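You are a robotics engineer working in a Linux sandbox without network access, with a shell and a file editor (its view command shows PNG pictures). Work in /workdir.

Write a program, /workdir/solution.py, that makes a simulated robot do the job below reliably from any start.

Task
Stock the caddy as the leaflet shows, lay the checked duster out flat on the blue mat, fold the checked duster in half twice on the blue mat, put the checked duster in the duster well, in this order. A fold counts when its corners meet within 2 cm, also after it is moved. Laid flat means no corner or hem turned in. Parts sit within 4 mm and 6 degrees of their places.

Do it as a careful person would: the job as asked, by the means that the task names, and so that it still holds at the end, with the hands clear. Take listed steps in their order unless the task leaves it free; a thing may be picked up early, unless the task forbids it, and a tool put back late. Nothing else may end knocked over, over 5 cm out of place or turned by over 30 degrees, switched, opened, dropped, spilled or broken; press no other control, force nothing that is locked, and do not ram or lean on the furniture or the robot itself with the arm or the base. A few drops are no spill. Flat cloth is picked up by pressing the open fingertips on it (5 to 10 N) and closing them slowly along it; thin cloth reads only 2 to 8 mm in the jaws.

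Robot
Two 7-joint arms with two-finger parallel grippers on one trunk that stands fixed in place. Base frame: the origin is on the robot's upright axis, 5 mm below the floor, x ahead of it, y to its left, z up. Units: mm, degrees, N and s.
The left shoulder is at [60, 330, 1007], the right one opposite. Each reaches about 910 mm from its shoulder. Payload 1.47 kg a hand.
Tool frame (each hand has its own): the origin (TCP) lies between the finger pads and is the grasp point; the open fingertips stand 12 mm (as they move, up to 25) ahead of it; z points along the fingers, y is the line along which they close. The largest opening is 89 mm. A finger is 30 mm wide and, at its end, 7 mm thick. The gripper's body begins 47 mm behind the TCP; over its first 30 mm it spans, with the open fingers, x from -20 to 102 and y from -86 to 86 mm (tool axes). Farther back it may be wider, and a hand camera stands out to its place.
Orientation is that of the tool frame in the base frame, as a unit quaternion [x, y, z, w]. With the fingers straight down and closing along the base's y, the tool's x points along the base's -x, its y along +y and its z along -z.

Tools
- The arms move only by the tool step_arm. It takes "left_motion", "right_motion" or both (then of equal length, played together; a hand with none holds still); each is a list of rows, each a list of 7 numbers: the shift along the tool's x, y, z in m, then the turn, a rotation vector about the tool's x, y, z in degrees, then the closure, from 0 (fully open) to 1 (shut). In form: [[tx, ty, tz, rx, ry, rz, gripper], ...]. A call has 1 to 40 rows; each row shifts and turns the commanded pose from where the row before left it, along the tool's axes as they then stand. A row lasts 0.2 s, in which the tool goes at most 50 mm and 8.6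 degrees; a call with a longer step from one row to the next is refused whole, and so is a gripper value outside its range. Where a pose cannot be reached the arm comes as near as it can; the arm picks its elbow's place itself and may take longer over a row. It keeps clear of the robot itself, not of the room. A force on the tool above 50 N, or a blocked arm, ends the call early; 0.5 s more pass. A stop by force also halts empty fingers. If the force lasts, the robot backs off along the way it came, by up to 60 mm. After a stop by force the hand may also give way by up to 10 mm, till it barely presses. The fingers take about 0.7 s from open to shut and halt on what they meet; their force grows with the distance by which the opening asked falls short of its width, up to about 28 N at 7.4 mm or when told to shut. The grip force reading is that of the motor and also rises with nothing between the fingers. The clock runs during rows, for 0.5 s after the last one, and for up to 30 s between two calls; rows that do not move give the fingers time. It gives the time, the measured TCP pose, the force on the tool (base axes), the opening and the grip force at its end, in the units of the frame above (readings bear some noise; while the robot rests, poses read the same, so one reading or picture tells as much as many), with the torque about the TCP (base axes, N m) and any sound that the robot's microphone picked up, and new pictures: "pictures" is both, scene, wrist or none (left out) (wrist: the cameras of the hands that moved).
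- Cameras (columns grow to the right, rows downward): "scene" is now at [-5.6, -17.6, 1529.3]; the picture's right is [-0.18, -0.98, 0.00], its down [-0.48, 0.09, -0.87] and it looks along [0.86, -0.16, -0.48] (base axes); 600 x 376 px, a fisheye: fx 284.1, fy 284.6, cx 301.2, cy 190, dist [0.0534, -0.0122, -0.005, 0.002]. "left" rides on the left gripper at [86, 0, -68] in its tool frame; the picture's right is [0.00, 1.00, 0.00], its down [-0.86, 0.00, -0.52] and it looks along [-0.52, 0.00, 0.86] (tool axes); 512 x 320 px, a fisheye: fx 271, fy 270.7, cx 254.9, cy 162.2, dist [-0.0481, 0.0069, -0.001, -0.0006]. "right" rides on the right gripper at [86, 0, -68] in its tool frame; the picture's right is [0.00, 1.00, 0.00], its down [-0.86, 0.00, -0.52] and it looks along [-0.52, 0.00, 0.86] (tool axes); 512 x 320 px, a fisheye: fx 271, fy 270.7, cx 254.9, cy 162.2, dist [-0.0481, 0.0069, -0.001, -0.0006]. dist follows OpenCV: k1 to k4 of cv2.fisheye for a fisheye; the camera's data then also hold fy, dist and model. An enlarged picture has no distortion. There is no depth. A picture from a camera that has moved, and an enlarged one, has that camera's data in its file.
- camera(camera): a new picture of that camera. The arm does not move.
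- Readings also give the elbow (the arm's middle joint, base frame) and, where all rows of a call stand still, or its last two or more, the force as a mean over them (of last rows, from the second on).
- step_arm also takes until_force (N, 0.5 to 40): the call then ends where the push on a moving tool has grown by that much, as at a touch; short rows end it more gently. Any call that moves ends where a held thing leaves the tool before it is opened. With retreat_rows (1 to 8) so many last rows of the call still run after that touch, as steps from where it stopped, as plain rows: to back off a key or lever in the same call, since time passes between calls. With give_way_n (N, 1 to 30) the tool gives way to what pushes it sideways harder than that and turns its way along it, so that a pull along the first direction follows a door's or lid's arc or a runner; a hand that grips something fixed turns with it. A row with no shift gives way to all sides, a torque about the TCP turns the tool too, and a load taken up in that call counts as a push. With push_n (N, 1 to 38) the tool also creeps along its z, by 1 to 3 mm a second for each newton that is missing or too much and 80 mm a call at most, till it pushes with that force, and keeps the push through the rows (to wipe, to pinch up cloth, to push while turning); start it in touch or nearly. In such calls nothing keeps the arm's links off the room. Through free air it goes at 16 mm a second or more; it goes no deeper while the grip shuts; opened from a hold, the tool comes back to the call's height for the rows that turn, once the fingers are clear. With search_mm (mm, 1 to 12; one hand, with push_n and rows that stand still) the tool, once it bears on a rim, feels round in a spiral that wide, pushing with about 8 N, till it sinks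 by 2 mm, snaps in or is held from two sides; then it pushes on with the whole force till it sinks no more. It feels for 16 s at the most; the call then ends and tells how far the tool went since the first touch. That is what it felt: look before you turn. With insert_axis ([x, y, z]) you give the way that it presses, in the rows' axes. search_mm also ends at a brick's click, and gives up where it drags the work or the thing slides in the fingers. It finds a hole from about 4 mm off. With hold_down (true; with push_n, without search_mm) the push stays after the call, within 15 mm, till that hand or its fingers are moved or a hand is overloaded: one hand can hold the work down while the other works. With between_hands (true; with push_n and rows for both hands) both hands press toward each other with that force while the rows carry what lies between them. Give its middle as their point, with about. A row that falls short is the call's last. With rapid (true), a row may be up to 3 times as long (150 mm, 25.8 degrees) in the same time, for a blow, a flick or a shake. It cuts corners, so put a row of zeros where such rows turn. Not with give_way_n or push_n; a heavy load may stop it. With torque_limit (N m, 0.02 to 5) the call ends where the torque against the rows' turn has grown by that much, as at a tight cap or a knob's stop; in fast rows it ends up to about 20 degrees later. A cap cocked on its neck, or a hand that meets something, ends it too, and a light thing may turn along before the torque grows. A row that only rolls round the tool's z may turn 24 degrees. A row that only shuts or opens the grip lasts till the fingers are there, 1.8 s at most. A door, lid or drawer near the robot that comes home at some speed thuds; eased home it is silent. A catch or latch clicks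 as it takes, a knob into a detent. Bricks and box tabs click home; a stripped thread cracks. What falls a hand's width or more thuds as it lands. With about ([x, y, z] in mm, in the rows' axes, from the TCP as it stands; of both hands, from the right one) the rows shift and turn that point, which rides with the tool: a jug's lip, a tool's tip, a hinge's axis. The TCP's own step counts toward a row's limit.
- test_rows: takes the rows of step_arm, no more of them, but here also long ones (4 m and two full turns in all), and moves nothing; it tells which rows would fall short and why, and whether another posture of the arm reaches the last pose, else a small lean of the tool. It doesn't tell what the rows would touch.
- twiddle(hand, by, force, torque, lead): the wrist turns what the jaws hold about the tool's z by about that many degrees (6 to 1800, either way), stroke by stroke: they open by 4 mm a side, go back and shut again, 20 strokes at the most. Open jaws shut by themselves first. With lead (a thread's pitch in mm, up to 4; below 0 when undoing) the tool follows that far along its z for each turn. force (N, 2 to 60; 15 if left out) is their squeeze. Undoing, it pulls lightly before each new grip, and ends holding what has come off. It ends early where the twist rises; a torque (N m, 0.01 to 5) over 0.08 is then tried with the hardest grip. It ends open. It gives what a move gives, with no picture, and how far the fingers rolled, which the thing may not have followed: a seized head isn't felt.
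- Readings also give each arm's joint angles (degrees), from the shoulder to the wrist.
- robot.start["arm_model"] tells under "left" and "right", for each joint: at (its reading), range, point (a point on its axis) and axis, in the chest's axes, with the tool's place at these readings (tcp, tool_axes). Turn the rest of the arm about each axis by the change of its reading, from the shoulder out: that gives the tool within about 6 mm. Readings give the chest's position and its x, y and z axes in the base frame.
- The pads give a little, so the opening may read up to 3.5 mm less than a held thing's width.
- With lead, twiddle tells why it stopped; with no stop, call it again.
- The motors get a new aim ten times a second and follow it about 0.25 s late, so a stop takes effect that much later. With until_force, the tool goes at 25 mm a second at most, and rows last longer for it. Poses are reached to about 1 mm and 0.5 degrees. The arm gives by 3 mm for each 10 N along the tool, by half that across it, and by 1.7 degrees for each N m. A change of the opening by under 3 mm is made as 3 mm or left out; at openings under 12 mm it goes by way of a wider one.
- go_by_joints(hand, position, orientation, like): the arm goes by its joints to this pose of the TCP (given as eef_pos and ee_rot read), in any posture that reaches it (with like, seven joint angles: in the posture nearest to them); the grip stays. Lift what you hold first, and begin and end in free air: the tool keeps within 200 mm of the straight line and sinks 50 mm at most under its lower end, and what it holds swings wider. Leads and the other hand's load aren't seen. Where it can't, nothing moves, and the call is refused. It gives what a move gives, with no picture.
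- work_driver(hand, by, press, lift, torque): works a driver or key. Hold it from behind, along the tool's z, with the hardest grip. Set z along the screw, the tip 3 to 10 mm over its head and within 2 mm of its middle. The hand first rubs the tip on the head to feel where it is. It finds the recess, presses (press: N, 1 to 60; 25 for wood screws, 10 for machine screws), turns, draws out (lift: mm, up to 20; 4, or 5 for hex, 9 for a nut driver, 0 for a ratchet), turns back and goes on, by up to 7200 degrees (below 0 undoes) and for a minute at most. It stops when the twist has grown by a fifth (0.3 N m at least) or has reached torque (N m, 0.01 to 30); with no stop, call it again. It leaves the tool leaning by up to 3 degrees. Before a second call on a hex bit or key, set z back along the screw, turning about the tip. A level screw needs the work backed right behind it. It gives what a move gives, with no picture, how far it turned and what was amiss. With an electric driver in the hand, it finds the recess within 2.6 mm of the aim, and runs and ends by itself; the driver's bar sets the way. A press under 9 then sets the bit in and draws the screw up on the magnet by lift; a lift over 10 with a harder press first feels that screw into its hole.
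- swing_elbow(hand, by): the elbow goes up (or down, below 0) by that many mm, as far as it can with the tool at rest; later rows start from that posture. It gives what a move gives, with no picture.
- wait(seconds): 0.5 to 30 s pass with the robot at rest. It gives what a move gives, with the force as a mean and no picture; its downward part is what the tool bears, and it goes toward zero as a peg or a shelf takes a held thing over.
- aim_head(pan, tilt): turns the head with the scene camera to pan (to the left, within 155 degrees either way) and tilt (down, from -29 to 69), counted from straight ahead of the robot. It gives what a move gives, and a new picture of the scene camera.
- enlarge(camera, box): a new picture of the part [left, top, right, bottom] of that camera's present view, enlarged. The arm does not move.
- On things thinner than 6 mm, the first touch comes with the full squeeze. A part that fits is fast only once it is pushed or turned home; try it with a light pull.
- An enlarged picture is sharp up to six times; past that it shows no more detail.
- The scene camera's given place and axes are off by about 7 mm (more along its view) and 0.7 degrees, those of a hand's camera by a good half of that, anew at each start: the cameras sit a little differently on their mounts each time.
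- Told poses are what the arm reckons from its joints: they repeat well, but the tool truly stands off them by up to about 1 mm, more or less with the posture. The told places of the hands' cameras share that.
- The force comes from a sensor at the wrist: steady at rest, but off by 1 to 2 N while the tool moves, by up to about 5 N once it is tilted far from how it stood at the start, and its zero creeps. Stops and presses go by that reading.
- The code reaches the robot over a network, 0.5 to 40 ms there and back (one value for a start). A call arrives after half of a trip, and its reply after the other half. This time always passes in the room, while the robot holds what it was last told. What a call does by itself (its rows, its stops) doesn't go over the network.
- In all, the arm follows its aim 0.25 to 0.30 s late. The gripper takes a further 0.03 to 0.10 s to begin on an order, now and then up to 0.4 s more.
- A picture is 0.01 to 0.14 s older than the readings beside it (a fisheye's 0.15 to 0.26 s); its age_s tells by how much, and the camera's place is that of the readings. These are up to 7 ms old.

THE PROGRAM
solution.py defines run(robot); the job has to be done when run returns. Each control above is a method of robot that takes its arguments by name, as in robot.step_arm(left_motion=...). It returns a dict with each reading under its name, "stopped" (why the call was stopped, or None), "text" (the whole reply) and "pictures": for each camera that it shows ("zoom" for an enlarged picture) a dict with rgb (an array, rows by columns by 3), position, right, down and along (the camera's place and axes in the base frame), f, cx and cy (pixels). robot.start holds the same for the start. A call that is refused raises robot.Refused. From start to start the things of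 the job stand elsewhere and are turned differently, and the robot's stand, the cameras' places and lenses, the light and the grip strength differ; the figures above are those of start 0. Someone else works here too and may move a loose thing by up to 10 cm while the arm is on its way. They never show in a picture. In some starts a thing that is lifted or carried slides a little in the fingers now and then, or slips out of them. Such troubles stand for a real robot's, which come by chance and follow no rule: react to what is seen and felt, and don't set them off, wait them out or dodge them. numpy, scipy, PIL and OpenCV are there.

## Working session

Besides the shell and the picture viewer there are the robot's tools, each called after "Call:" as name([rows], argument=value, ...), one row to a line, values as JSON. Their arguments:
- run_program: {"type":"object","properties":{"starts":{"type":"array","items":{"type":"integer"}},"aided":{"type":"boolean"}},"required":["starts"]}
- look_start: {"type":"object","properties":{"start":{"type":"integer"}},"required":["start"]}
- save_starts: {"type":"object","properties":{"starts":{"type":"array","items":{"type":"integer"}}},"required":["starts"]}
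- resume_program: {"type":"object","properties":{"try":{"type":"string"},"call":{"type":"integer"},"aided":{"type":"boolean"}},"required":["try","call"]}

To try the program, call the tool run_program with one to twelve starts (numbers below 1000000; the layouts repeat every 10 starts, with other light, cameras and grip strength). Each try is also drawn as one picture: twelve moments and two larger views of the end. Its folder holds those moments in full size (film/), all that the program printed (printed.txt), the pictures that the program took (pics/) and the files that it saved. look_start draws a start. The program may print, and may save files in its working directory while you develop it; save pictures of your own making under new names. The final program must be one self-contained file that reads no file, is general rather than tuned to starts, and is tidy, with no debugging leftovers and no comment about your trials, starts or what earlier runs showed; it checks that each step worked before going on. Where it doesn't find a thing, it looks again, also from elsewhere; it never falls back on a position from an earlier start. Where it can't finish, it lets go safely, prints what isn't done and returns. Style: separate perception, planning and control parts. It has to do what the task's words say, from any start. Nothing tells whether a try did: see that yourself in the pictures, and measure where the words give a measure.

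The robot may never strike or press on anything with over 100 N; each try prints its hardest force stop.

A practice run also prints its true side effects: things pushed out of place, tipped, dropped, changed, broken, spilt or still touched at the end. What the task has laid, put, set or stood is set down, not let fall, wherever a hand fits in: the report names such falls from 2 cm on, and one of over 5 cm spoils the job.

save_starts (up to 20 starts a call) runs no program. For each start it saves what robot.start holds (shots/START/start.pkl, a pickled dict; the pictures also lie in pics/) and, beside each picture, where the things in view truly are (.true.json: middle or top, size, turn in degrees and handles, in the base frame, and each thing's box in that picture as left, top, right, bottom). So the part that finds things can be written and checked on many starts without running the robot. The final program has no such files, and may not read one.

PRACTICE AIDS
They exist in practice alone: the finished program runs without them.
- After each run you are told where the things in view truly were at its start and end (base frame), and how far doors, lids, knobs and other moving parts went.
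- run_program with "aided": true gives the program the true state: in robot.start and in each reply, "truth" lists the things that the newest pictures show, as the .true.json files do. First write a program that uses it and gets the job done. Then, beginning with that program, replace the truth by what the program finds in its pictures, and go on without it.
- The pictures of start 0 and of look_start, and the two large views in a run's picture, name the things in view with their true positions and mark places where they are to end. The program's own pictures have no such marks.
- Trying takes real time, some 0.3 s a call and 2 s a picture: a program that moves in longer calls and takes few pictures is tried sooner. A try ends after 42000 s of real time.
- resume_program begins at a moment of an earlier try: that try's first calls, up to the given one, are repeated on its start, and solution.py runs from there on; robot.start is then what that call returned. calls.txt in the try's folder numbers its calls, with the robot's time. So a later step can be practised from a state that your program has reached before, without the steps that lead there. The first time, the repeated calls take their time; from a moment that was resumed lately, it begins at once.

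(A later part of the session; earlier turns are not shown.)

```bash
cd /workdir; sed -n 460,482p src/p94_duster.py; cat src/p96_run.py; cat src/p75_clothplan.py
```

```text
            raise Trouble("the duster's corners do not meet")
        return self.look()


class Stower(Folder):
    """Stows the folded duster."""

    def stow(self, square):
        """Takes the four corners together over the table's edge, and trails the cloth behind them into the well."""
        record(self, "PROBED", square)  # DEV
        arms, caddy = self.arms, self.site.caddy
        grips = self.take_corners(square, 4, ["left"])[2]
        arms.move(side_paths(self.relief, grips, [(5, 0, 35, 0)]), speed=70, settle=0)
        path = plan_stowing(arms.pose("left"), caddy, self.relief)["left"]
        arms.move({"left": path}, speed=80, loaded=True)
        log_truth(self, "down")  # DEV
        # The finger that stands on the top layer keeps its place while the jaws open.
        arms.move_and_grip({"left": [path[-1].shifted(RELEASE_OPENING / 2 * caddy.R[:, 0])]}, RELEASE_OPENING, 12)
        self.release(["left"])
        square = Silhouette(self.view_from_above("left", caddy.p, 150), caddy, (WELL_SIZE / 2,) * 2)
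        record(self, "WELL", square)  # DEV
        if not square.has_layers(4):
            raise Trouble("the duster does not lie folded in the well")


# ======================================================================================
# The job: all of it
# ======================================================================================

STEPS = ("stocking the caddy", "laying the duster out flat", "folding it twice", "putting it in the well")
DUSTER_TRIES = 4


class Job:
    """Takes the steps in their order, and keeps the list of those that are not done."""

    def __init__(self, robot):
        self.site, self.to_do, self.handler = Site(robot), STEPS, None
        DEV["site"] = self.site  # DEV

    def work(self):
        self.site.survey()
        self.stock_caddy()
        log("STOCKED")  # DEV
        self.tidy_duster()
        # The parts are looked over once more, as the duster has passed close by them.
        self.to_do = STEPS[:1]
        self.stock_caddy()

    def stock_caddy(self):
        stocker = self.handler = Stocker(self.site)
        stocker.stock()
        if stocker.missing():
            raise Trouble("not in place: " + ", ".join(part.name for part in stocker.missing()))

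    def tidy_duster(self):
        """Whatever goes wrong with the duster, it is laid out anew."""
        duster = self.handler = Stower(self.site)
        for attempt in range(DUSTER_TRIES):
            try:
                self.to_do = STEPS[1:]
                sheet = duster.spread(-45 if attempt else 180)
                self.to_do = STEPS[2:]
                square = duster.fold_twice(sheet)
                self.to_do = STEPS[3:]
                return duster.stow(square)
            except Trouble:
                log("TROUBLE!", traceback.format_exc().splitlines()[-1])  # DEV
                if attempt == DUSTER_TRIES - 1:
                    raise
                duster.let_go()

    def clear_hands(self, after_mishap):
        if after_mishap and self.handler:
            self.handler.let_go()
        self.site.arms.closure.update(dict.fromkeys(HANDS, 0.0))
        self.site.arms.park(PARKED)


def run(robot):
    job, mishap = Job(robot), False
    try:
        job.work()
    except Exception as trouble:
        log(traceback.format_exc())  # DEV
        mishap = True
        print(f"Not done: {', '.join(job.to_do)} ({trouble}).")
    with contextlib.suppress(Trouble, robot.Refused):
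        job.clear_hands(mishap)


# ======================================================================================
# Planning: holding the duster
# ======================================================================================

PINCH_HOVER, PINCH_OVERHANG, RELEASE_OPENING, SMOOTHING_SPAN, PATTING_RUN = 70, 9, 16, 50, 28
DOUBLED_CLOTH, LAYER = 1.25, 1.1


@dataclass
class Pinch(Option):
    """A way to pinch the cloth: the fingers close along way and meet at point, while the hand moves by shift."""
    point: np.ndarray
    way: np.ndarray
    opening: float
    shift: np.ndarray
    tip: Tip = None

    @property
    def yaw(self):
        return tool_coordinates(self.hand, self.pose)[3]

    @property
    def tilt(self):
        return float(np.degrees(np.arcsin(self.pose.R[2, 0])))

    def yaw_for(self, way, point):
        """The yaw that turns the pinch this way at point, as far as the wrist rolls with ease."""
        ahead = azimuth(self.hand, point)
        return ahead + np.clip(wrap(self.yaw + heading(way) - heading(self.way) - ahead), -120, 120)

    def aimed_at(self, tip, deeper):
        """The same pinch for a tip that lies a little elsewhere, gathering so much more."""
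        move = tip.p - self.tip.p + deeper * self.way
        return Pinch(self.hand, self.pose.shifted(move), self.cost, self.point + move, self.way, self.opening + deeper,
                     self.shift + deeper / 2 * self.way, tip)

    def leaned(self, lean):
        """The same pinch with the fingers pointing a little toward lean, which raises the finger on that side."""
        return replace(self, pose=Pose(self.point, leaning(lean)) * self.pose.shifted(-self.point))

    def strain(self, way, point):
        """How hard it is on the wrist to turn the pinch this way at point."""
        roll = abs(wrap(self.yaw + heading(way) - heading(self.way) - azimuth(self.hand, point)))
        return 0.1 * roll + 0.6 * max(roll - 120, 0)


def pinch_options(hand, point, way, opening, relief, shift=np.zeros(3), least_tilt=-16):
    """The poses in which both fingertips stand on the mat for this pinch."""
    options = []
    for yaw, tilt in itertools.product(heading(way) + vec(-90, 90), range(least_tilt, 53, 4)):
        R = tool_pose(point, yaw, tilt * toward(yaw)).R
        pose = Pose(point - R @ [-13 * np.clip(R[2, 0] / 0.17, -1, 1), 0, fingertip_lead(0)], R)
        opened = pose.shifted(-shift + (fingertip_lead(opening) - fingertip_lead(0)) * -R[:, 2])
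        if reachable(hand, pose) and reachable(hand, opened) and relief.under_hand(opened, opening) > -4:
            options.append(Pinch(hand, pose, abs(tilt) + 0.1 * abs(wrist_roll(hand, pose)), point, way, opening, shift))
    return options


def tip_options(hand, tip, depth, relief, goal=None):
    """The ways to gather so much cloth at a tip against the inner finger. goal tells where the tip will go."""
    options, opening = [], depth + PINCH_OVERHANG
    for skew in range(-45, 46, 15):
        way = turn_z(skew) @ tip.inward
        point = tip.p + 7 * tip.inward + (depth - 7) * way
        for pinch in pinch_options(hand, point, way, opening, relief, opening / 2 * way):
            pinch.tip = tip
            pinch.cost += skew ** 2 / 40 + (pinch.strain(goal.inward, goal.p) if goal else 0)
            options.append(pinch)
    return options


def smoothing_options(hand, start, outward, relief):
    """The ways to set the shut fingers down at start and to open them, so that one holds and one strokes outward."""
    options = []
    for skew in range(-30, 31, 15):
        shift = SMOOTHING_SPAN / 2 * turn_z(skew) @ outward
        options += [replace(p, cost=p.cost + skew ** 2 / 30, opening=0, shift=shift + 1.5 * UP).leaned(3.5 * p.way)
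                    for p in pinch_options(hand, start + shift, unit(shift), SMOOTHING_SPAN, relief)]
    return options


def patting_options(hand, tip, relief):
    """The ways to press the shut fingertips on a tip, after they have pushed it outward."""
    return [replace(p, cost=p.cost + skew ** 2 / 30, shift=-PATTING_RUN * tip.inward)
            for skew in range(-45, 46, 15)
            for p in pinch_options(hand, tip.p, turn_z(skew) @ tip.inward, 0, relief)]


def holding_options(pinch, relief, before, point, yaw, slant=(0, 0), weights=(1, 1)):
    """The tool poses that hold the pinched cloth at point, with no part of the fingertips below it.

    slant holds the leans, along and across the pads, that suit the cloth best, and weights how much each matters.
    before is the hand's last pose.
    """
    held, options = pinch.pose.local(pinch.point), []
    fingers = np.vstack([box.corners() for box in hand_boxes(RELEASE_OPENING) if box.kind == "finger"])
    for change in itertools.product(range(-54, 67, 6), range(-60, 61, 6)):
        tilt, roll = np.add(slant, change)
        R = turn_z(yaw) @ leaning([0, roll]) @ leaning([tilt, 0]) @ FINGERS_DOWN
        pose = Pose(at_height(point - R @ held, point[2] - (fingers @ R[2]).min()), R)
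        if reachable(pinch.hand, pose) and relief.under_hand(pose, RELEASE_OPENING) > 0:
            swing = np.degrees(norm(R[:, 2] - before.R[:, 2]))
            options.append(Option(pinch.hand, pose, norm(np.multiply(change, weights)) ** 2 + 0.5 * swing ** 2))
    return options


def plan_route(pinches, stations, relief):
    """Tool paths that take the pinched cloth through stations: for each hand a list of (point, yaw[, slant])."""
    paths = {hand: [pinch.pose] for hand, pinch in pinches.items()}
    for step in zip(*(stations[hand] for hand in pinches)):
        chosen = choose([holding_options(pinch, relief, paths[hand][-1], *station)
                         for (hand, pinch), station in zip(pinches.items(), step)])
        for hand, option in chosen.items():
            paths[hand].append(option.pose)
    return {hand: path[1:] for hand, path in paths.items()}


def displacement(start, goal, spin):
    """The motion that takes start to goal and turns things about it by spin."""
    return Pose(goal, turn_z(spin)) * Pose(-start)


def shoving_options(hand, point, way, opening, motions, relief):
    """The ways to stand the open fingers on the cloth from which the hand can follow all the motions."""
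    options = []
    for press in pinch_options(hand, point, way, opening, relief):
        poses = [motion * press.pose for motion in motions]
        rolls = np.unwrap([wrist_roll(hand, pose) for pose in (press.pose, *poses)], period=360)
        if np.abs(rolls).max() < 140 and all(reachable(hand, pose) for pose in poses):
            options.append(press)
    return options


def plan_fetching(points, relief):
    """Pinch and path for the left hand to take the cloth at one of these points and to trail it onto the mat."""
    for point in points:
        point = point - relief.clearance(point[None]) * UP
        options = [p for way in range(0, 180, 45) for p in pinch_options("left", point, toward(way), 40, relief)]
        if options:
            pinches = choose([options])
            line = [point + 360 * UP, *(relief.mat([-60, y, z]) for y, z in ((130, 370), (100, 200), (10, 20)))]
            return pinches, plan_route(pinches, {"left": [(p, pinches["left"].yaw) for p in line]}, relief)
    raise Trouble("the duster was not found")


def plan_putting_back(hand, pose, mat):
    """A path that lifts hanging cloth over the table, wherever it is held, and lowers it onto the mat."""
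    side = np.clip(mat.local(pose.p)[1], -150, 150)
    points = (at_height(pose.p, mat.p[2] + 320), mat([-20, side, 320]), mat([50, side, 45]))
    return [within_reach(hand, Pose(point, pose.R)) for point in points]


def probing_pose(hand, corner, depth):
    """The tool pose in which the shut fingertips reach just so far into a corner, along each of its two sides."""
    sides = [turn_z(angle) @ corner.inward for angle in (-45, 45)]
    rolls = [wrap(heading(side) - azimuth(hand, corner.p), 180) for side in sides]
    widths = (15, 7) if abs(rolls[0]) < abs(rolls[1]) else (7, 15)
    place = corner.p + np.subtract(depth, widths) @ sides + fingertip_lead(0) * UP
    return tool_pose(place, azimuth(hand, corner.p) + min(rolls, key=abs))


def peek_pose(hand, point):
    """A tool pose that puts the hand's camera straight above point."""
    yaw = azimuth(hand, point)
    for tilt in range(20, 60, 4):
        R = tool_pose(point, yaw, tilt * toward(yaw)).R
        pose = Pose(point + 210 * UP - R @ CAMERA_PLACE, R)
        if spare_reach(hand, pose) >= 0:
            break
    return pose


def fold_misfit(corners):
    """How far apart corners that lie like this would end up after a perfect first fold."""
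    line = unit(corners[2] + corners[3] - corners[0] - corners[1])
    return max(abs((corners[1] - corners[0]) @ line), abs((corners[2] - corners[3]) @ line))


# A hem that juts out over the table's front edge is taken by its faces, from the sides. Places are in the mat's frame.
OVERHANGS, SCOOP_DEPTHS = {1: 15, 2: 18, 4: 22}, {1: 28, 2: 32, 4: 36}
SCOOP_X, SCOOP_OPENING, SIDE_RELEASE = TABLE_EDGE - 19, 85, 30
OUTWARD = {"left": 1, "right": -1}
# Stations of the lower fingertips: how far ahead, outward and up, and by how much the hem has been turned over.
SCOOPING = ((-32, 5, 70, 0), (-32, 5, -40, 0), (-1, 5, -40, 0))
RAISING = ((0, 5, -30, 0), (0, 5, -18, 0), (0, 5, 0, 0))
PULLING = ((-5, -1, 25, 10), (-75, -1, 70, 35))
WITHDRAWING = ((0, 4, 11, 180), (0, 48, 37, 180), (-20, 60, 110, 160), (-40, 80, 220, 100))
# The share of the way from there to the free corners, the height and the turn.
TURNING_OVER = ((0.26, 115, 65), (0.5, 145, 95), (0.74, 100, 130), (0.93, 50, 160), (0.985, 28, 172), (1, 16, 180))
# How far the free corners follow the pull, and how far they creep as the upper half comes down.
PULLED, CREEP = vec(-98, 0, 0), vec(2.5, 0, 0)
# Where the held corners pass in the caddy's frame, and the heading in which the cloth trails there.
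STOWING_TRAIL = (((-195, -215, 45), -80), ((-150, -100, 52), -120), ((-85, -15, 48), -140), ((-20, 37, 28), -140),
                 ((32, 63, 5), -135))


def side_pose(hand, relief, tip, roll, opening=0):
    """A tool pose that points inward with the lower fingertip at tip. As it rolls, the camera passes underneath.

    It stands steeper or higher where something is in the way. It points a little ahead where it is below the
    table's edge, and where the arm is too short.
    """
    side, mat = OUTWARD[hand], relief.mat
    for stretch, rise, lean, ahead in itertools.product((0, 24), (0, 6, 12), range(56, 44, -2), range(0, 25, 2)):
        way = mat.yaw - side * (90 - stretch - ahead - np.interp(tip[2], (-30, -18), (10, 0)))
        R = tool_pose(mat.p, way + side * (90 + roll), lean * toward(way)).R
        pose = Pose(mat(tip + rise * UP) - R @ [0, -np.sign(R[2, 1]) * opening / 2, fingertip_lead(opening)], R)
        if spare_reach(hand, pose) > 5 and (tip[0] < TABLE_EDGE or relief.under_hand(pose, opening) > 0):
            return pose
    raise Trouble(f"the {hand} hand cannot get to the hem")


def side_paths(relief, places, stations, opening=0):
    """For each hand its poses at these stations, counted from its place."""
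    return {hand: [side_pose(hand, relief, place + vec(x, OUTWARD[hand] * y, z), roll, opening)
                   for x, y, z, roll in stations] for hand, place in places.items()}


def best_fold(held, free, weights):
    """The half turn about a crease that brings the held corners nearest to the free ones."""
    middle = np.average((held + free) / 2, 0, weights)
    folds = [Pose(middle, turn(180 * toward(way))) * Pose(-middle) for way in np.arange(75, 105, 0.2)]
    return min(folds, key=lambda fold: norm(fold(held) - free) ** 2 @ weights)


def plan_turning_over(relief, grips, places):
    """The arcs round the crease on which the hands go from the end of the pull to their places, the hem just slack."""
    starts = {hand: grip + [PULLING[-1][0], 0, 0] for hand, grip in grips.items()}
    mean_span, paths = np.mean([norm(places[hand] - starts[hand]) for hand in HANDS]), {}
    for hand, start in starts.items():
        span = places[hand] - start
        scale = norm(span) / mean_span
        paths[hand] = [side_pose(hand, relief, start + share * span + [0, -OUTWARD[hand], scale * z], roll)
                       for share, z, roll in TURNING_OVER]
    return paths


def plan_stowing(pose, caddy, relief):
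    """The left hand's path from pose: it leads the held corners to the well, and across it."""
    hold = Pinch("left", pose, 0, pose(fingertip_lead(0) * UP), pose.R[:, 1], 0, np.zeros(3))
    stations = [(caddy(point), caddy.yaw + way + 45, (0, -25), (1.5, 1)) for point, way in STOWING_TRAIL]
    return plan_route({"left": hold}, {"left": stations}, relief)
```

```bash
cd /workdir; cat src/p6_plan.py; cat src/p8_control.py
```

```text
# ======================================================================================
# Planning: what the arms can reach
# ======================================================================================

SHOULDERS = {"left": vec(60, 330, 1007), "right": vec(60, -330, 1007)}
FINGERS_DOWN = np.diag([1.0, -1.0, -1.0])


def leaning(lean):
    """The turn that leans downward fingers toward the level vector lean, by its length."""
    return turn([lean[1], -lean[0], 0])


def tool_pose(p, yaw=0.0, lean=(0, 0)):
    """A tool pose whose camera side points along yaw."""
    return Pose(p, leaning(lean) @ turn_z(yaw) @ FINGERS_DOWN)


def azimuth(hand, point):
    return heading(point - SHOULDERS[hand])


def tool_coordinates(hand, pose, roll=0.0):
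    """Position, yaw and lean of a tool pose, with the yaw that needs the wrist's roll nearest to roll."""
    along = pose.R[:, 2]
    lean = np.degrees(np.arccos(np.clip(-along[2], -1, 1))) * unit(along[:2])
    middle = azimuth(hand, pose.p) + roll
    return np.r_[pose.p, middle + wrap(heading(leaning(-lean) @ pose.R[:, 0]) - middle), lean]


def wrist_roll(hand, pose):
    return tool_coordinates(hand, pose)[3] - azimuth(hand, pose.p)


def wrist_place(hand, pose):
    along = pose.R[:, 2]
    flange = pose.p - 247 * along
    inward = SHOULDERS[hand] - flange
    return flange + 76 * unit(inward - (inward @ along) * along)


def spare_reach(hand, pose):
    """How much farther the arm could stretch at this tool pose; negative if it is out of reach."""
    return 640 - float(norm(wrist_place(hand, pose) - SHOULDERS[hand]))


def wrist_bend(hand, pose):
    """The angle from the tool up to the forearm; where it passes zero, the wrist flips over."""
    arm = wrist_place(hand, pose) - SHOULDERS[hand]
    span = norm(arm)
    forearm = np.arcsin(arm[2] / span) - np.arccos(min((351 ** 2 + span ** 2 - 298 ** 2) / (2 * 351 * span), 1))
    return float(np.degrees(forearm - np.arctan2(pose.R[2, 2], pose.R[:2, 2] @ unit(arm[:2])))) - 13


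def reachable(hand, pose):
    return spare_reach(hand, pose) >= 0 and wrist_bend(hand, pose) >= 8 and abs(wrist_roll(hand, pose)) <= 145


def within_reach(hand, pose):
    """The pose, leaned away from the shoulder by as little as brings it within reach."""
    for lean in range(0, 80, 2):
        leaned = Pose(pose.p, leaning(lean * toward(azimuth(hand, pose.p))) @ pose.R)
        if spare_reach(hand, leaned) >= 0:
            break
    return leaned


PARKED = {"left": tool_pose([540, 600, 1100]), "right": tool_pose([540, -590, 1100])}
PARKED_JOINTS = [-30, 15, 0, 80, 0, 85, -30]
CLEAR_OF_MAT = {"left": tool_pose([600, 400, 1080]), "right": PARKED["right"]}


class Relief:
    """The heights of the things on the table, as a map with a margin round each of them."""
    CORNER, CELL, SHAPE = vec(200, -800), 2.0, (520, 900)

    def __init__(self, mat, boxes, margin=4):
        self.mat, self.level = mat, mat.p[2]
        self.heights = np.full(self.SHAPE, self.level, np.float32)
        for corners in sorted((box.corners() for box in boxes), key=lambda c: c[:, 2].max()):
            cells = 16 * (corners[:, :2] - self.CORNER)[:, ::-1] / self.CELL
            cv2.fillConvexPoly(self.heights, cv2.convexHull(cells.astype(np.int32)), corners[:, 2].max(), shift=4)
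        across = 2 * int(margin / self.CELL) + 1
        self.heights = cv2.dilate(self.heights, cv2.getStructuringElement(cv2.MORPH_ELLIPSE, (across, across)))

    def bears(self, points):
        """Which points lie between the table's front edge and the leaflet, or the end of the arms' reach beside it."""
        x, y, _ = np.moveaxis(self.mat.local(points), -1, 0)
        return (x > TABLE_EDGE - 25) & (x < np.where(np.abs(y - 25) < 285, 140, 300))

    def clearance(self, points):
        cells = np.clip(np.rint((points[..., :2] - self.CORNER) / self.CELL), 0, np.subtract(self.SHAPE, 1)).astype(int)
        return (points[..., 2] - self.heights[cells[..., 0], cells[..., 1]]).min(-1)

    def under_hand(self, pose, opening):
        """How far the hand could sink from this pose before it touches something."""
        return self.clearance(pose(hand_points(round(opening))))


@dataclass
class Option:
    """A pose that a hand could take, and how much speaks against it."""
    hand: str
    pose: Pose
    cost: float

    def balls(self):
        """The hand and the arm as balls (x, y, z, radius)."""
        wrist, shoulder = wrist_place(self.hand, self.pose), SHOULDERS[self.hand]
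        elbow = (wrist + shoulder) / 2 + UP * np.sqrt(max(325 ** 2 - norm(wrist - shoulder) ** 2 / 4, 0))
        return np.vstack([np.column_stack([self.pose(HAND_BALLS[:, :3]), HAND_BALLS[:, 3]]),
                          np.insert(np.linspace([wrist, shoulder], elbow, 6).reshape(-1, 3), 3, ARM_RADIUS, axis=1)])


def arm_gap(a, b, rise=0):
    """The least distance between two arms, with the first raised by rise."""
    return float((norm(a.balls[:, None, :3] + rise * UP - b.balls[:, :3]) - a.balls[:, None, 3] - b.balls[:, 3]).min())


def choose(options, rises=(0,)):
    """The cheapest choice of one option for each hand in which the arms keep clear of each other."""
    for choice in sorted(itertools.product(*options), key=lambda c: sum(option.cost for option in c)):
        if len(choice) == 1 or all(arm_gap(*choice, rise) > 20 for rise in rises):
            return {option.hand: option for option in choice}
    raise Trouble("the hands cannot get there")


def moving_order(starts, paths):
    """Whether the hands best follow their paths together or one after the other, as groups of hands."""
    def room(order):
        stands, gaps = {hand: [Option(hand, starts[hand], 0)] for hand in HANDS}, []
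        for group in order:
            for hand in group:
                knots = [tool_coordinates(hand, within_reach(hand, pose)) for pose in (starts[hand], *paths[hand])]
                stands[hand] = [Option(hand, tool_pose(c[:3], c[3], c[4:]), 0)
                                for a, b in zip(knots, knots[1:]) for c in np.linspace(a, b, 9)[1:]]
            gaps += [arm_gap(*(s[min(k, len(s) - 1)] for s in stands.values())) for k in range(len(stands[group[0]]))]
            stands = {hand: s[-1:] for hand, s in stands.items()}
        return np.minimum(np.array(gaps) - 70, 0).min()

    return max([[list(paths)], *([[hand] for hand in order] for order in itertools.permutations(paths))], key=room)


# ======================================================================================
# Control: arms and cameras
# ======================================================================================

ROW_TIME, ROWS_PER_CALL, ROW_TURN = 0.2, 40, 8.0


def closure_for(opening):
    return float(np.clip(1 - opening / MAX_OPENING, 0, 1))


def as_path(poses):
    return poses if isinstance(poses, list) else [poses]


class Arms:
    """Moves the hands through tool poses given in the base frame."""

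    def __init__(self, robot):
        self.robot, self.state = robot, dict(robot.start)
        self.closure = {hand: 1.0 if self.state[f"{hand}_grip_force"] > 5 else closure_for(self.opening(hand))
                        for hand in HANDS}
        self.aims = {}

    def pose(self, hand):
        return Pose(self.state[f"{hand}_eef_pos"], Rotation.from_quat(self.state[f"{hand}_ee_rot"]).as_matrix())

    def opening(self, hand):
        return float(self.state[f"{hand}_opening"])

    def force(self, hand):
        return vec(*self.state[f"{hand}_ft_force"])

    def holds(self, hand):
        return self.closure[hand] == 1 and self.opening(hand) > 0.6

    def shape(self, hand):
        return [box.placed(self.pose(hand)) for box in hand_boxes(self.opening(hand))]

    def coordinates(self, hand):
        """Where the next rows begin: under a load that bends the arm, this is its last aim and not its reading."""
        roll = self.state[f"{hand}_joint angles"][6] * (1 if hand == "left" else -1)
        return tool_coordinates(hand, self.aims.pop(hand, self.pose(hand)), roll)

    def play(self, rows, **options):
        """Runs rows for one hand or both; gives the reason if they were stopped."""
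        for first in range(0, max(map(len, rows.values())), ROWS_PER_CALL):
            motions = {f"{hand}_motion": np.array(r[first:first + ROWS_PER_CALL], float).tolist()
                       for hand, r in rows.items()}
            self.state.update(self.robot.step_arm(**motions, **options))
            if self.state["stopped"]:
                if "as much as was asked" not in self.state["stopped"]: log("   STOPPED:", self.state["stopped"][:150], [self.force(h) for h in rows])  # DEV
                return self.state["stopped"]
        return None

    def rows_along(self, paths, speed):
        """Rows that lead the hands through their waypoints in step with each other."""
        knots = {hand: np.array([self.coordinates(hand), *(tool_coordinates(hand, pose) for pose in path)])
                 for hand, path in paths.items()}
        for knot in knots.values():
            for last, this in zip(knot, knot[1:]):
                this[3] -= 360 * np.trunc((this[3] - last[3]) / 305)
        legs = np.array([np.diff(k, axis=0) for k in knots.values()])
        lengths = np.maximum(norm(legs[..., :3]) / (speed * ROW_TIME),
                             (np.abs(legs[..., 3]) + norm(legs[..., 4:])) / ROW_TURN).max(0)
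        times = np.r_[0, np.cumsum(lengths + 1e-6)]
        ticks = np.linspace(0, times[-1], int(np.ceil(times[-1])) + 1)
        rows = {}
        for hand, knot in knots.items():
            poses = [tool_pose(c[:3], c[3], c[4:]) for c in np.array([np.interp(ticks, times, k) for k in knot.T]).T]
            steps = [a.inverse() * b for a, b in zip(poses, poses[1:])]
            rows[hand] = [[*s.p / 1000, *Rotation.from_matrix(s.R).as_rotvec(degrees=True), self.closure[hand]]
                          for s in steps]
        return rows

    def still(self, hand, count):
        return [[0] * 6 + [self.closure[hand]]] * count

    def move(self, paths, speed=230, settle=2, loaded=False):
        """Moves through free air; each hand is given a pose or a list of them, and leans where it must."""
        paths = {hand: [within_reach(hand, pose) for pose in as_path(path)] for hand, path in paths.items()}
        rows = self.rows_along(paths, speed)
        stopped = self.play({hand: r + self.still(hand, settle) for hand, r in rows.items()})
        if stopped:
            raise Trouble(f"a move was {stopped}")
        for hand, path in paths.items():
            miss, twist = norm(self.pose(hand).p - path[-1].p), angle_between(self.pose(hand).R, path[-1].R)
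            if miss > 3 + 9 * loaded or twist > 1.5 + loaded: log("   off", hand, tool_coordinates(hand, path[-1]), miss, twist, spare_reach(hand, path[-1]), self.state[f"{hand}_joint angles"], [l for l in self.state["text"].split("\n") if not l.startswith(("left_", "right_", "time", "chest", "head")) and "allow a turn" not in l][:2])  # DEV
            if miss > 25 or twist > 8:
                raise Trouble(f"the {hand} hand fell short of its aim")
            if loaded:
                self.aims[hand] = path[-1]

    def travel(self, paths, settle=2):
        """Moves hands that are not tied to each other, in an order that keeps the arms apart."""
        paths = {hand: as_path(path) for hand, path in paths.items()}
        for group in moving_order({hand: self.pose(hand) for hand in HANDS}, paths):
            self.move({hand: paths[hand] for hand in group}, settle=settle)

    def park(self, poses):
        """Moves to these poses, high over the table, and there restores a posture that has drifted."""
        for attempt in range(2):
            try:
                self.travel(poses)
            except Trouble:
                if attempt:
                    raise
            for hand, pose in poses.items():
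                joints = self.state[f"{hand}_joint angles"]
                if joints[1] < 0 or abs(joints[2]) > 30 or joints[5] < 0:
                    self.swing(hand, pose, PARKED_JOINTS)
            if all(norm(self.pose(hand).p - pose.p) < 25 for hand, pose in poses.items()):
                return

    def swing(self, hand, pose, like):
        """Goes to a pose by way of the joints, into the posture that is nearest to like; tells whether it got there."""
        before = self.state[f"{hand}_joint angles"]  # DEV
        self.aims.pop(hand, None)
        with contextlib.suppress(self.robot.Refused):
            self.state.update(self.robot.go_by_joints(hand=hand, position=pose.p.tolist(), like=like,
                                                      orientation=Rotation.from_matrix(pose.R).as_quat().tolist()))
        log("   restore", hand, np.round(before), np.round(self.state[f"{hand}_joint angles"]), self.state["stopped"])  # DEV
        return norm(self.pose(hand).p - pose.p) < 25

    def touch(self, hand, path, force, speed=25):
        """Moves slowly to a pose, or through a list of them, until the hand meets this force; tells whether it did."""
        return bool(self.play(self.rows_along({hand: as_path(path)}, speed), until_force=force))

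    def grip(self, openings, rows=1):
        """Sets the openings of the hands, spread over so many rows."""
        ramps = {hand: np.linspace(self.closure[hand], closure_for(width), rows + 1)[1:]
                 for hand, width in openings.items()}
        self.closure.update({hand: ramp[-1] for hand, ramp in ramps.items()})
        return self.play({hand: [[0] * 6 + [c] for c in ramp] for hand, ramp in ramps.items()})

    def firm_up(self, hands):
        """Shuts the fingers anew where they have halted on something that has since given way."""
        slack = [hand for hand in hands if self.holds(hand) and self.state[f"{hand}_grip_force"] < 9]
        if slack:
            self.play({hand: [[0] * 6 + [closure_for(self.opening(hand) + 3.5)], *self.still(hand, 2)]
                       for hand in slack})
            log("firmed", [(self.opening(h), self.state[f"{h}_grip_force"]) for h in slack])  # DEV

    def move_and_grip(self, paths, opening, speed):
        """Follows short paths while the fingers go evenly to this opening."""
        rows = {hand: np.array(r) for hand, r in self.rows_along(paths, speed).items()}
        for hand, r in rows.items():
            r[:, 6] = np.linspace(self.closure[hand], closure_for(opening), len(r) + 1)[1:]
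            self.closure[hand] = closure_for(opening)
        return self.play({hand: [*r, *self.still(hand, 3)] for hand, r in rows.items()})

    def lift(self, hands, height, speed):
        """Raises the hands from where they are, whatever they hold."""
        if hands:
            paths = {hand: [within_reach(hand, self.pose(hand).shifted(height * UP))] for hand in hands}
            self.play(self.rows_along(paths, speed))

    def play_pressing(self, rows, force):
        """Runs rows while the hands keep pressing down with this force."""
        return self.play(rows, push_n=force, insert_axis=unit(-sum(self.pose(hand).R[2] for hand in rows)).tolist())

    def press(self, hands, force, rows=9):
        """Lets the hands sink the last few mm until they press with this force."""
        self.play_pressing({hand: self.still(hand, rows) for hand in hands}, force)

    def wipe(self, paths, force):
        """Follows level paths with the fingertips pressed down."""
        rows = {hand: self.still(hand, 3) + r + self.still(hand, 2) for hand, r in self.rows_along(paths, 45).items()}
        if self.play_pressing(rows, force):
            raise Trouble("a sliding hand was stopped")

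    def press_and_grip(self, shifts, force, opening):
        """Presses the fingertips down and brings them slowly to this opening, while each hand moves by its shift."""
        count, rows = 1 + int(max(abs(self.opening(hand) - opening) for hand in shifts) / 3.5), {}
        for hand, shift in shifts.items():
            step = self.pose(hand).R.T @ shift / count / 1000
            ramp = np.linspace(self.closure[hand], closure_for(opening), count + 1)[1:]
            rows[hand] = self.still(hand, 4) + [[*step, 0, 0, 0, closure] for closure in ramp]
            self.closure[hand] = ramp[-1]
            rows[hand] += self.still(hand, 2)
        return self.play_pressing(rows, force)


class Cameras:
    """Takes enlarged pictures and keeps what is known of each camera's mounting error and colour cast."""

    def __init__(self, robot, arms):
        self.robot, self.arms = robot, arms
        self.mounts = {name: np.zeros(6) for name in ("scene", *HANDS)}
        self.whites, self.lenses, self.places = {}, {}, {}
        for hand in HANDS:
            picture = robot.start["pictures"].get(hand) or robot.camera(camera=hand)["pictures"][hand]
            self.lenses[hand], self.places[hand] = picture, arms.pose(hand).inverse() * told_pose(picture)

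    def aim_head(self, pan, tilt):
        self.lenses["scene"] = self.robot.aim_head(pan=pan, tilt=tilt)["pictures"]["scene"]
        self.places["scene"] = told_pose(self.lenses["scene"])

    def look(self, name, target, radius):
        """An enlarged view of what lies within radius of target."""
        lens = self.lenses[name]
        local = (self.arms.pose(name) * self.places[name] if name in HANDS else self.places[name]).local(target)
        size = vec(*lens["rgb"].shape[1::-1])
        half = np.clip(lens["f"] * np.arctan2(radius, norm(local)), size[0] / 12, size[1] / 2)
        middle = np.clip(fisheye_pixel(lens, local), half, size - half)
        box = [int(round(v)) for v in (*(middle - half), *(middle + half))]
        picture = self.robot.enlarge(camera=name, box=box)["pictures"]["zoom"]
        view = View(picture, self.mounts[name], screens=[box for hand in HANDS for box in self.arms.shape(hand)])
        view.balance(self.whites.setdefault(name, white_point(view)))
        keep_view(name, picture, view, self)  # DEV
        return view
```

```bash
cd /workdir; ls runs | tail -15; grep -n -B8 -A8 "STOPPED" runs/110_start155/log.txt | cut -c1-220 | sed -n 1,80p
```

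```text
109_start139
109_start141
109_start143
110_start150
110_start151
110_start152
110_start153
110_start154
110_start155
110_start156
110_start157
110_start158
110_start159
110_start161
110_start163
5-c20 t39    restore right [  2.  18. -39.  76.  11.  90. -35.] [-28.  15.   0.  76.   0.  89. -28.] None
6-c22 t39 head 0.99 [-8.1  1.5 -1.5  0.4 -0.1 -0.2]
7-c24 t40 caddy [-0.1  0.1  0. ] -0.01 0.99
8-c24 t40 STOCK 12 None blue:0.96/- pink:0.95/- yellow:0.98/- white:0.91/- wood:0.86/- red:0.89/-
9-c27 t58 inspect 14 blue carton 0.94 -
10-c27 t58 pick left 58.00 [0. 0. 0.] [ 4.4 11.6  1.1] [ 4.5 12.   0.9] [ 76.  214.5  42.5]
11-c29 t66    at [ 0.4 -0.2 -0.1] 0.19 [ 0.4  0.4 -0.1]
12-c31 t70    held 58.00 17.50 [ 0.1  0.4 -1. ]
13:c32 t72    STOPPED: stopped in row 9 (left hand): the held thing left the tool; the commanded pose is now the measured one [[ 0.2  0.3 -0.3]]
14-c32 t72 TROUBLE <run_path>.Trouble: a move was stopped in row 9 (left hand): the held thing left the tool; the commanded pose is now the measured one
15-c37 t78 caddy [-0.1  0.2  0. ] -0.02 0.96
16-c40 t78 STOCK 18 None blue:0.57/- pink:0.96/- yellow:0.98/- white:0.92/- wood:0.87/- red:0.89/-
17-c43 t123 inspect 20 blue carton 0.89 -
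18-c43 t123 pick left 24.00 [  0.   14.5 -24.3] [111.6  -3.3  34.9] [94.5 -2.8 35.9] [-0. 15. 29.]
19-c45 t146    at [-0.4  0.1 -0.7] 0.39 [0.2 0.2 0.2]
20-c47 t150    held 24.00 17.70 [ 0.2  0.1 -0.8]
21-c49 t153    hold 21 0.95 [-0.7  0.4 -0.6] 0.51 true - seen -
--
88-c204 t478 LOOK 55 share 0.75 [262 243 276 226] rag 17 | 
89-c204 t478    pair [[[-141.   42.] 0.41] [[121.  19.] 0.37]] 3.01 0.13
90-c204 t478    pair [[[125. 209.] 0.41] [[101.   1.] 0.46]] 2.83 0.00
91-c204 t478    pair [[[-141.   42.] 0.41] [[101.   1.] 0.46]] 2.83 0.10
92-c204 t478    pair [[[-156.   82.] 0.42] [[121.  19.] 0.37]] 2.81 0.11
93-c211 t493 gather 56 [[left [-151.5   72.6] [-56.   0.   0.] 37 1.60]] [[-0.6 -0.7  6.8]]
94-c216 t501 gather 57 [[right [87.8 35.4] [68. 12. 30.] 37 2.00]] [[2.7 0.3 6.3]]
95-c218 t512 width 301.92 [ 0.2  2.5 -0.4] [1.60 2.00]
96:c219 t515    STOPPED: stopped in row 10 (left hand): the held thing left the tool; the commanded pose is now the measured one [[ 0.7  0.5 -0.2] [ 0.4  0.5 -0.4]]
97-c219 t515 TROUBLE <run_path>.Trouble: a move was stopped in row 10 (left hand): the held thing left the tool; the commanded pose is now the measured one
98-c226 t531 LOOK 58 share 0.55 [260  90 249 293] rag 20 | 
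99-c226 t531    pair [[[-131.  -27.] 0.52] [[102.   1.] 0.46]] 3.46 0.29
100-c226 t531    pair [[[-131.  -27.] 0.52] [[ -12. -254.] 0.31]] 2.73 0.02
101-c226 t531    pair [[[-131.  -27.] 0.52] [[  36. -253.] 0.24]] 2.66 0.01
102-c233 t546 gather 59 [[left [-105.9  -35.7] [-103.   -8.  -35.] 37 2.40]] [[ 0.6 -0.6  6.6]]
103-c238 t556 gather 60 [[right [68.9 -6.7] [-12.  16.  -3.] 37 0.00]] [[1.7 0.5 6.1]]
104-c246 t569 gather 61 [[right [ 76.7 -27.8] [-12.  16.  -3.] 41 3.20]] [[0.5 1.4 6.9]]
105:c247 t573    STOPPED: stopped in row 18 (left hand): the force on the tool passed its limit at 58 N (the readings are from after the stop) (hand on the other arm); the comm [[-0.6 -0.8  1.9] [-1.8 -0.1 -4.9]]
106-c247 t573 TROUBLE <run_path>.Trouble: a move was stopped in row 18 (left hand): the force on the tool passed its limit at 58 N (the readings are from after the stop) (hand on the other arm); the commanded pose is now
107:c248 t576    STOPPED: stopped in row 11 (left hand): the force on the tool passed its limit at 66 N (the readings are from after the stop) (hand on the other arm); the comm [[-2.4  0.8  2.7] [1.7 0.2 5. ]]
108:c249 t577    STOPPED: stopped in row 5 (left hand): the force on the tool passed its limit at 76 N (the readings are from after the stop) (hand on the other arm); the comma [[0.5 2.2 5.1] [ 0.  -0.6 -2.5]]
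109:c250 t579    STOPPED: stopped in row 7 (right hand): the force on the tool passed its limit at 76 N (the readings are from after the stop) (hand on the other arm); the comm [[-2.6  1.3  5.4] [ 0.   0.5 -3. ]]
110-c252 t583    off left [ 600.  400. 1080.   -0.    0.    0.] 6.11 1.87 72.63 [6.70 15.80 -16.00 79.30 2.80 86.20 -9.80] [stops so far: 4, the hardest at 76 N]
111-c252 t583    off right [ 540. -590. 1100.    0.    0.    0.] 7.27 1.20 60.00 [-31.50 16.00 3.90 73.50 -1.40 91.50 -27.50] [stops so far: 4, the hardest at 76 N]
112-c253 t583 LOOK 62 share 0.43 [232 136 202 241] rag 20 | 
113-c253 t583    pair [[[-115.  176.] 0.27] [[-148.  -40.] 0.46]] 2.96 -0.03
114-c253 t583    pair [[[-148.  -40.] 0.46] [[ 68. -27.] 0.19]] 2.26 0.10
115-c253 t583    pair [[[ 68. -27.] 0.19] [[-148.  -40.] 0.46]] 2.26 0.21
116-c253 t583    pair [[[-115.  176.] 0.27] [[ 68. -27.] 0.19]] 2.12 -0.02
117-c253 t583    pair [[[-148.  -40.] 0.46] [[ 13. -62.] 0.31]] 2.03 0.10
--
263-c798 t1706    scooped None  [[-224.7  142.8    2.9] [-224.2  -44.7   28.7]] [1.60 84.80] [[-0.1  0.5  0. ] [ 1.1  1.6 -1.1]]
264-c801 t1710    shut [159]  [[-224.7  142.8    2.9] [-223.9  -73.7    3.3]] [1.60 2.00] [[ 0.   0.5 -0.1] [ 1.3  1.6 -0.5]]
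265-c802 t1713 J pulled [[17 9 12 145 103 44 -25] [-21 11 8 141 57 67 -26]]
266-c803 t1713 follow 0.99
267-c803 t1713 follow 0.99
268-c804 t1719    down None  [[-44.9 154.6  15.3] [-22.7 -59.5  16.9]] [1.60 1.60] [[ 0.   0.5 -0.1] [ 1.1  1.4 -0.7]]
269-c804 t1719 J down [[13 45 1 99 85 49 136] [-5 57 0 75 58 74 139]]
270-c809 t1730 LOOK 161 share 0.52 [146 286 144 302] rag 5 | 
271:c814 t1742    STOPPED: stopped in row 3 (right hand): the held thing left the tool; the commanded pose is now the measured one [[0.  0.3 0. ] [-0.2  0.5 -1. ]]
272-c817 t1747 LOOK 162 share 0.53 [148 286 149 302] rag 4 | 
273-c822 t1762 slid [[right 0.00 [ 0.5 -0.8  2.9]]]
274-c826 t1769 LOOK 163 share 0.53 [307 145 292 142] rag 4 | 
275-c835 t1787 slid [[right 0.00 [0.9 0.  2.5]]]
276-c839 t1794 LOOK 166 share 0.50 [288 145 275 142] rag 4 | 
277-c842 t1801    off right [723.2 -98.8 855.6  19.2  18.9   6.6] 3.10 0.44 90.81 [3.80 41.10 19.40 86.40 -20.90 35.80 12.40] [stops so far: 4, the hardest at 76 N]
278-c849 t1817 J low [[17 32 13 127 118 38 -71] [-38 15 11 77 -3 88 -27]]
279-c849 t1817    under None  [[-219.7  106.8  -11.5] [-194.5 -451.4  335.7]] [84.80 88.80] [[-0.2  0.4 -0.9] [ 0.1  0.2 -0.9]]
```

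```bash
cd /workdir; cat build.sh mk.sh res.sh exp/f5.py; cat lib.py | head -80
```

```text
#!/bin/bash
# build.sh exp/NAME.py -> dev build with that run(); build.sh final -> stripped build
cd /workdir
if [ "$1" = final ]; then cat src/p[0-9]*.py | grep -v '# DEV' > solution.py
else cat src/p[0-9]*.py src/dev.py "$@" > solution.py; fi
python3 -m py_compile solution.py && wc -l solution.py
#!/bin/bash
# mk.sh LIB 'python line(s)': resume build
cd /workdir; cat > exp/g4.py <<F
def main(robot):
    site = resume_site(robot); site.parts = {p: p.seat(site.caddy) for p in PARTS}; D = Stower(site); A = D.arms; M = D.mat
    $2
run = guarded(main)
F
./build.sh tmp/site.py $1 exp/g4.py >/dev/null
#!/bin/bash
for d in /workdir/runs/$1*; do echo -n "${d##*start}: "; grep -E "RESULT|TROUBLE|STOPPED|FLAT|STILL|STOCKED|DONE|Error|CHECK" $d/log.txt | sed -E 's/<run_path>.Trouble: //; s/^c([0-9]+) t[0-9]+ (FLAT|STOCKED|DONE)/\2@\1/; s/^c[0-9]+ t[0-9]+ RESULT ([A-Z0-9]+) ([0-9]+).*/\1=\2/; s/ t[0-9]+ +/ /; s/TURNED/T/; s/READY/R/; s/PROBED/P/; s/TROUBLE/!/; s/STOPPED: stopped in row [0-9]+/STOP/' | cut -c1-56 | tr '\n' ' '; echo; done
_run = run
def main(robot):
    DEV["shots"] = ("shut",); _run(robot); log("DONE")
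run = guarded(main)
import glob,pickle,time,sys
for _f in sorted(glob.glob('/workdir/src/p[0-9]*.py'))+['/workdir/src/dev.py']: exec(compile(open(_f).read(),_f,'exec'))
from mont import mont
DEV['echo']=True
np.set_printoptions(precision=2,suppress=True,linewidth=170)
def load(s): return pickle.load(open(f'/workdir/runs/008_start{s}/views.pkl','rb'))
def tr(S,n): return [t for t in S['truth'] if t['name']==n]
def lv(f,n=None):
    """load a kept view: returns View with .d (dict), .caddy, .mat"""
    if n is not None: f=f'/workdir/runs/{f}/v{n:03d}.pkl'
    d=pickle.load(open(f,'rb')); p=d['picture']; p['rgb']=cv2.imdecode(p['rgb'],1)
    v=View(p,d['mount'],d['white'],[b.placed(Pose(a,R)) for a,R,o in d['hands'].values() for b in hand_boxes(o)])
    v.d=d; v.caddy=Pose(*d['caddy']) if 'caddy' in d else None; v.mat=Pose(*d['mat']) if 'mat' in d else None; v.img=p['rgb']; v.file=f
    return v
def draw_rims(v,frame,rims,img=None,col=(255,0,255)):
    img=v.img.copy() if img is None else img
    for r in rims:
        for u in v.project(frame(r.points()[0])): cv2.circle(img,(int(u[0]*8),int(u[1]*8)),8,col,-1,cv2.LINE_AA,3)
    return img
def grey(a): return np.dstack([np.clip(a*255,0,255).astype(np.uint8)]*3)
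def tf(v,name):
    t=[t for t in v.d['truth'] if t['name']==name]
    return Pose(t[0]['top'],turn_z(t[0]['yaw']+90)) if t else None
def tk(v):
    t=[t for t in v.d['truth'] if t['name']=='checked duster']
    return np.array(t[0]['own_corners']) if t else np.zeros((0,3))
def draw_sil(S,K=(),lines=False,tips=None):
    im=grey(.4+S.lines*8) if lines else np.clip(S.rgb*200/max(1,np.percentile(S.rgb,98)),0,255).astype(np.uint8)
    px=lambda p:tuple(int(round(a)) for a in S.pixels_at(p))
    for t in S.tips() if tips is None else tips:
        for d in (t.onward,t.backward): cv2.line(im,px(t.p),px(t.p+30*d),(255,0,255),1,cv2.LINE_AA)
        cv2.putText(im,f'{t.trueness:.2f}',px(t.p-22*t.inward+[4,-16,0]),0,.5,(255,255,255),1)
    for k in K: cv2.circle(im,px(S.view.on_level(S.view.project(k),S.frame.p[2])),5,(0,255,0),1)
    return im[70:520,70:590]
def sil(v): return Silhouette(v, v.mat * Pose([-6, -4, 0]), MAT_SIZE / 2 + [7, 10])
def draw_sil(S,K=()):
    im=np.clip(S.rgb*210/max(1,np.percentile(S.rgb,98)),0,255).astype(np.uint8).copy()
    cv2.polylines(im,[S.pixels_at(S.outline).round().astype(np.int32)],True,(255,0,255),1)
    for k in K: cv2.circle(im,tuple(S.pixels_at(k).round().astype(int).tolist()),3,(0,255,0),-1)
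    return im[::-1,::-1].copy()
def states(run):
    out=[]
    with open(f'/workdir/runs/{run}/states.pkl','rb') as f:
        while True:
            try: out.append(pickle.load(f))
            except EOFError: return out
def bright(im,size=None):
    im=np.clip(im*min(2.5,210/np.percentile(im,98)),0,255).astype(np.uint8)
    return im if size is None else cv2.resize(im,size,interpolation=cv2.INTER_AREA)
def draw_part(v,part,pose,size=150,half=75,poses=()):
    im=bright(v.img).copy(); u=v.project(pose.p); h=half*v.scale_at(pose.p)
    M=np.array([[size/2/h,0,size/2-u[0]*size/2/h],[0,size/2/h,size/2-u[1]*size/2/h]]); im=cv2.warpAffine(im,M,(size,size))
    for P,c in zip((pose,*poses),((0,255,0),(255,0,255))):
        for q in v.project(P(part.contour(P.local(v.pose.p))[0]))@M[:,:2].T+M[:,2]: cv2.circle(im,tuple((q*8).astype(int).tolist()),4,c,-1,cv2.LINE_AA,3)
    return im
```

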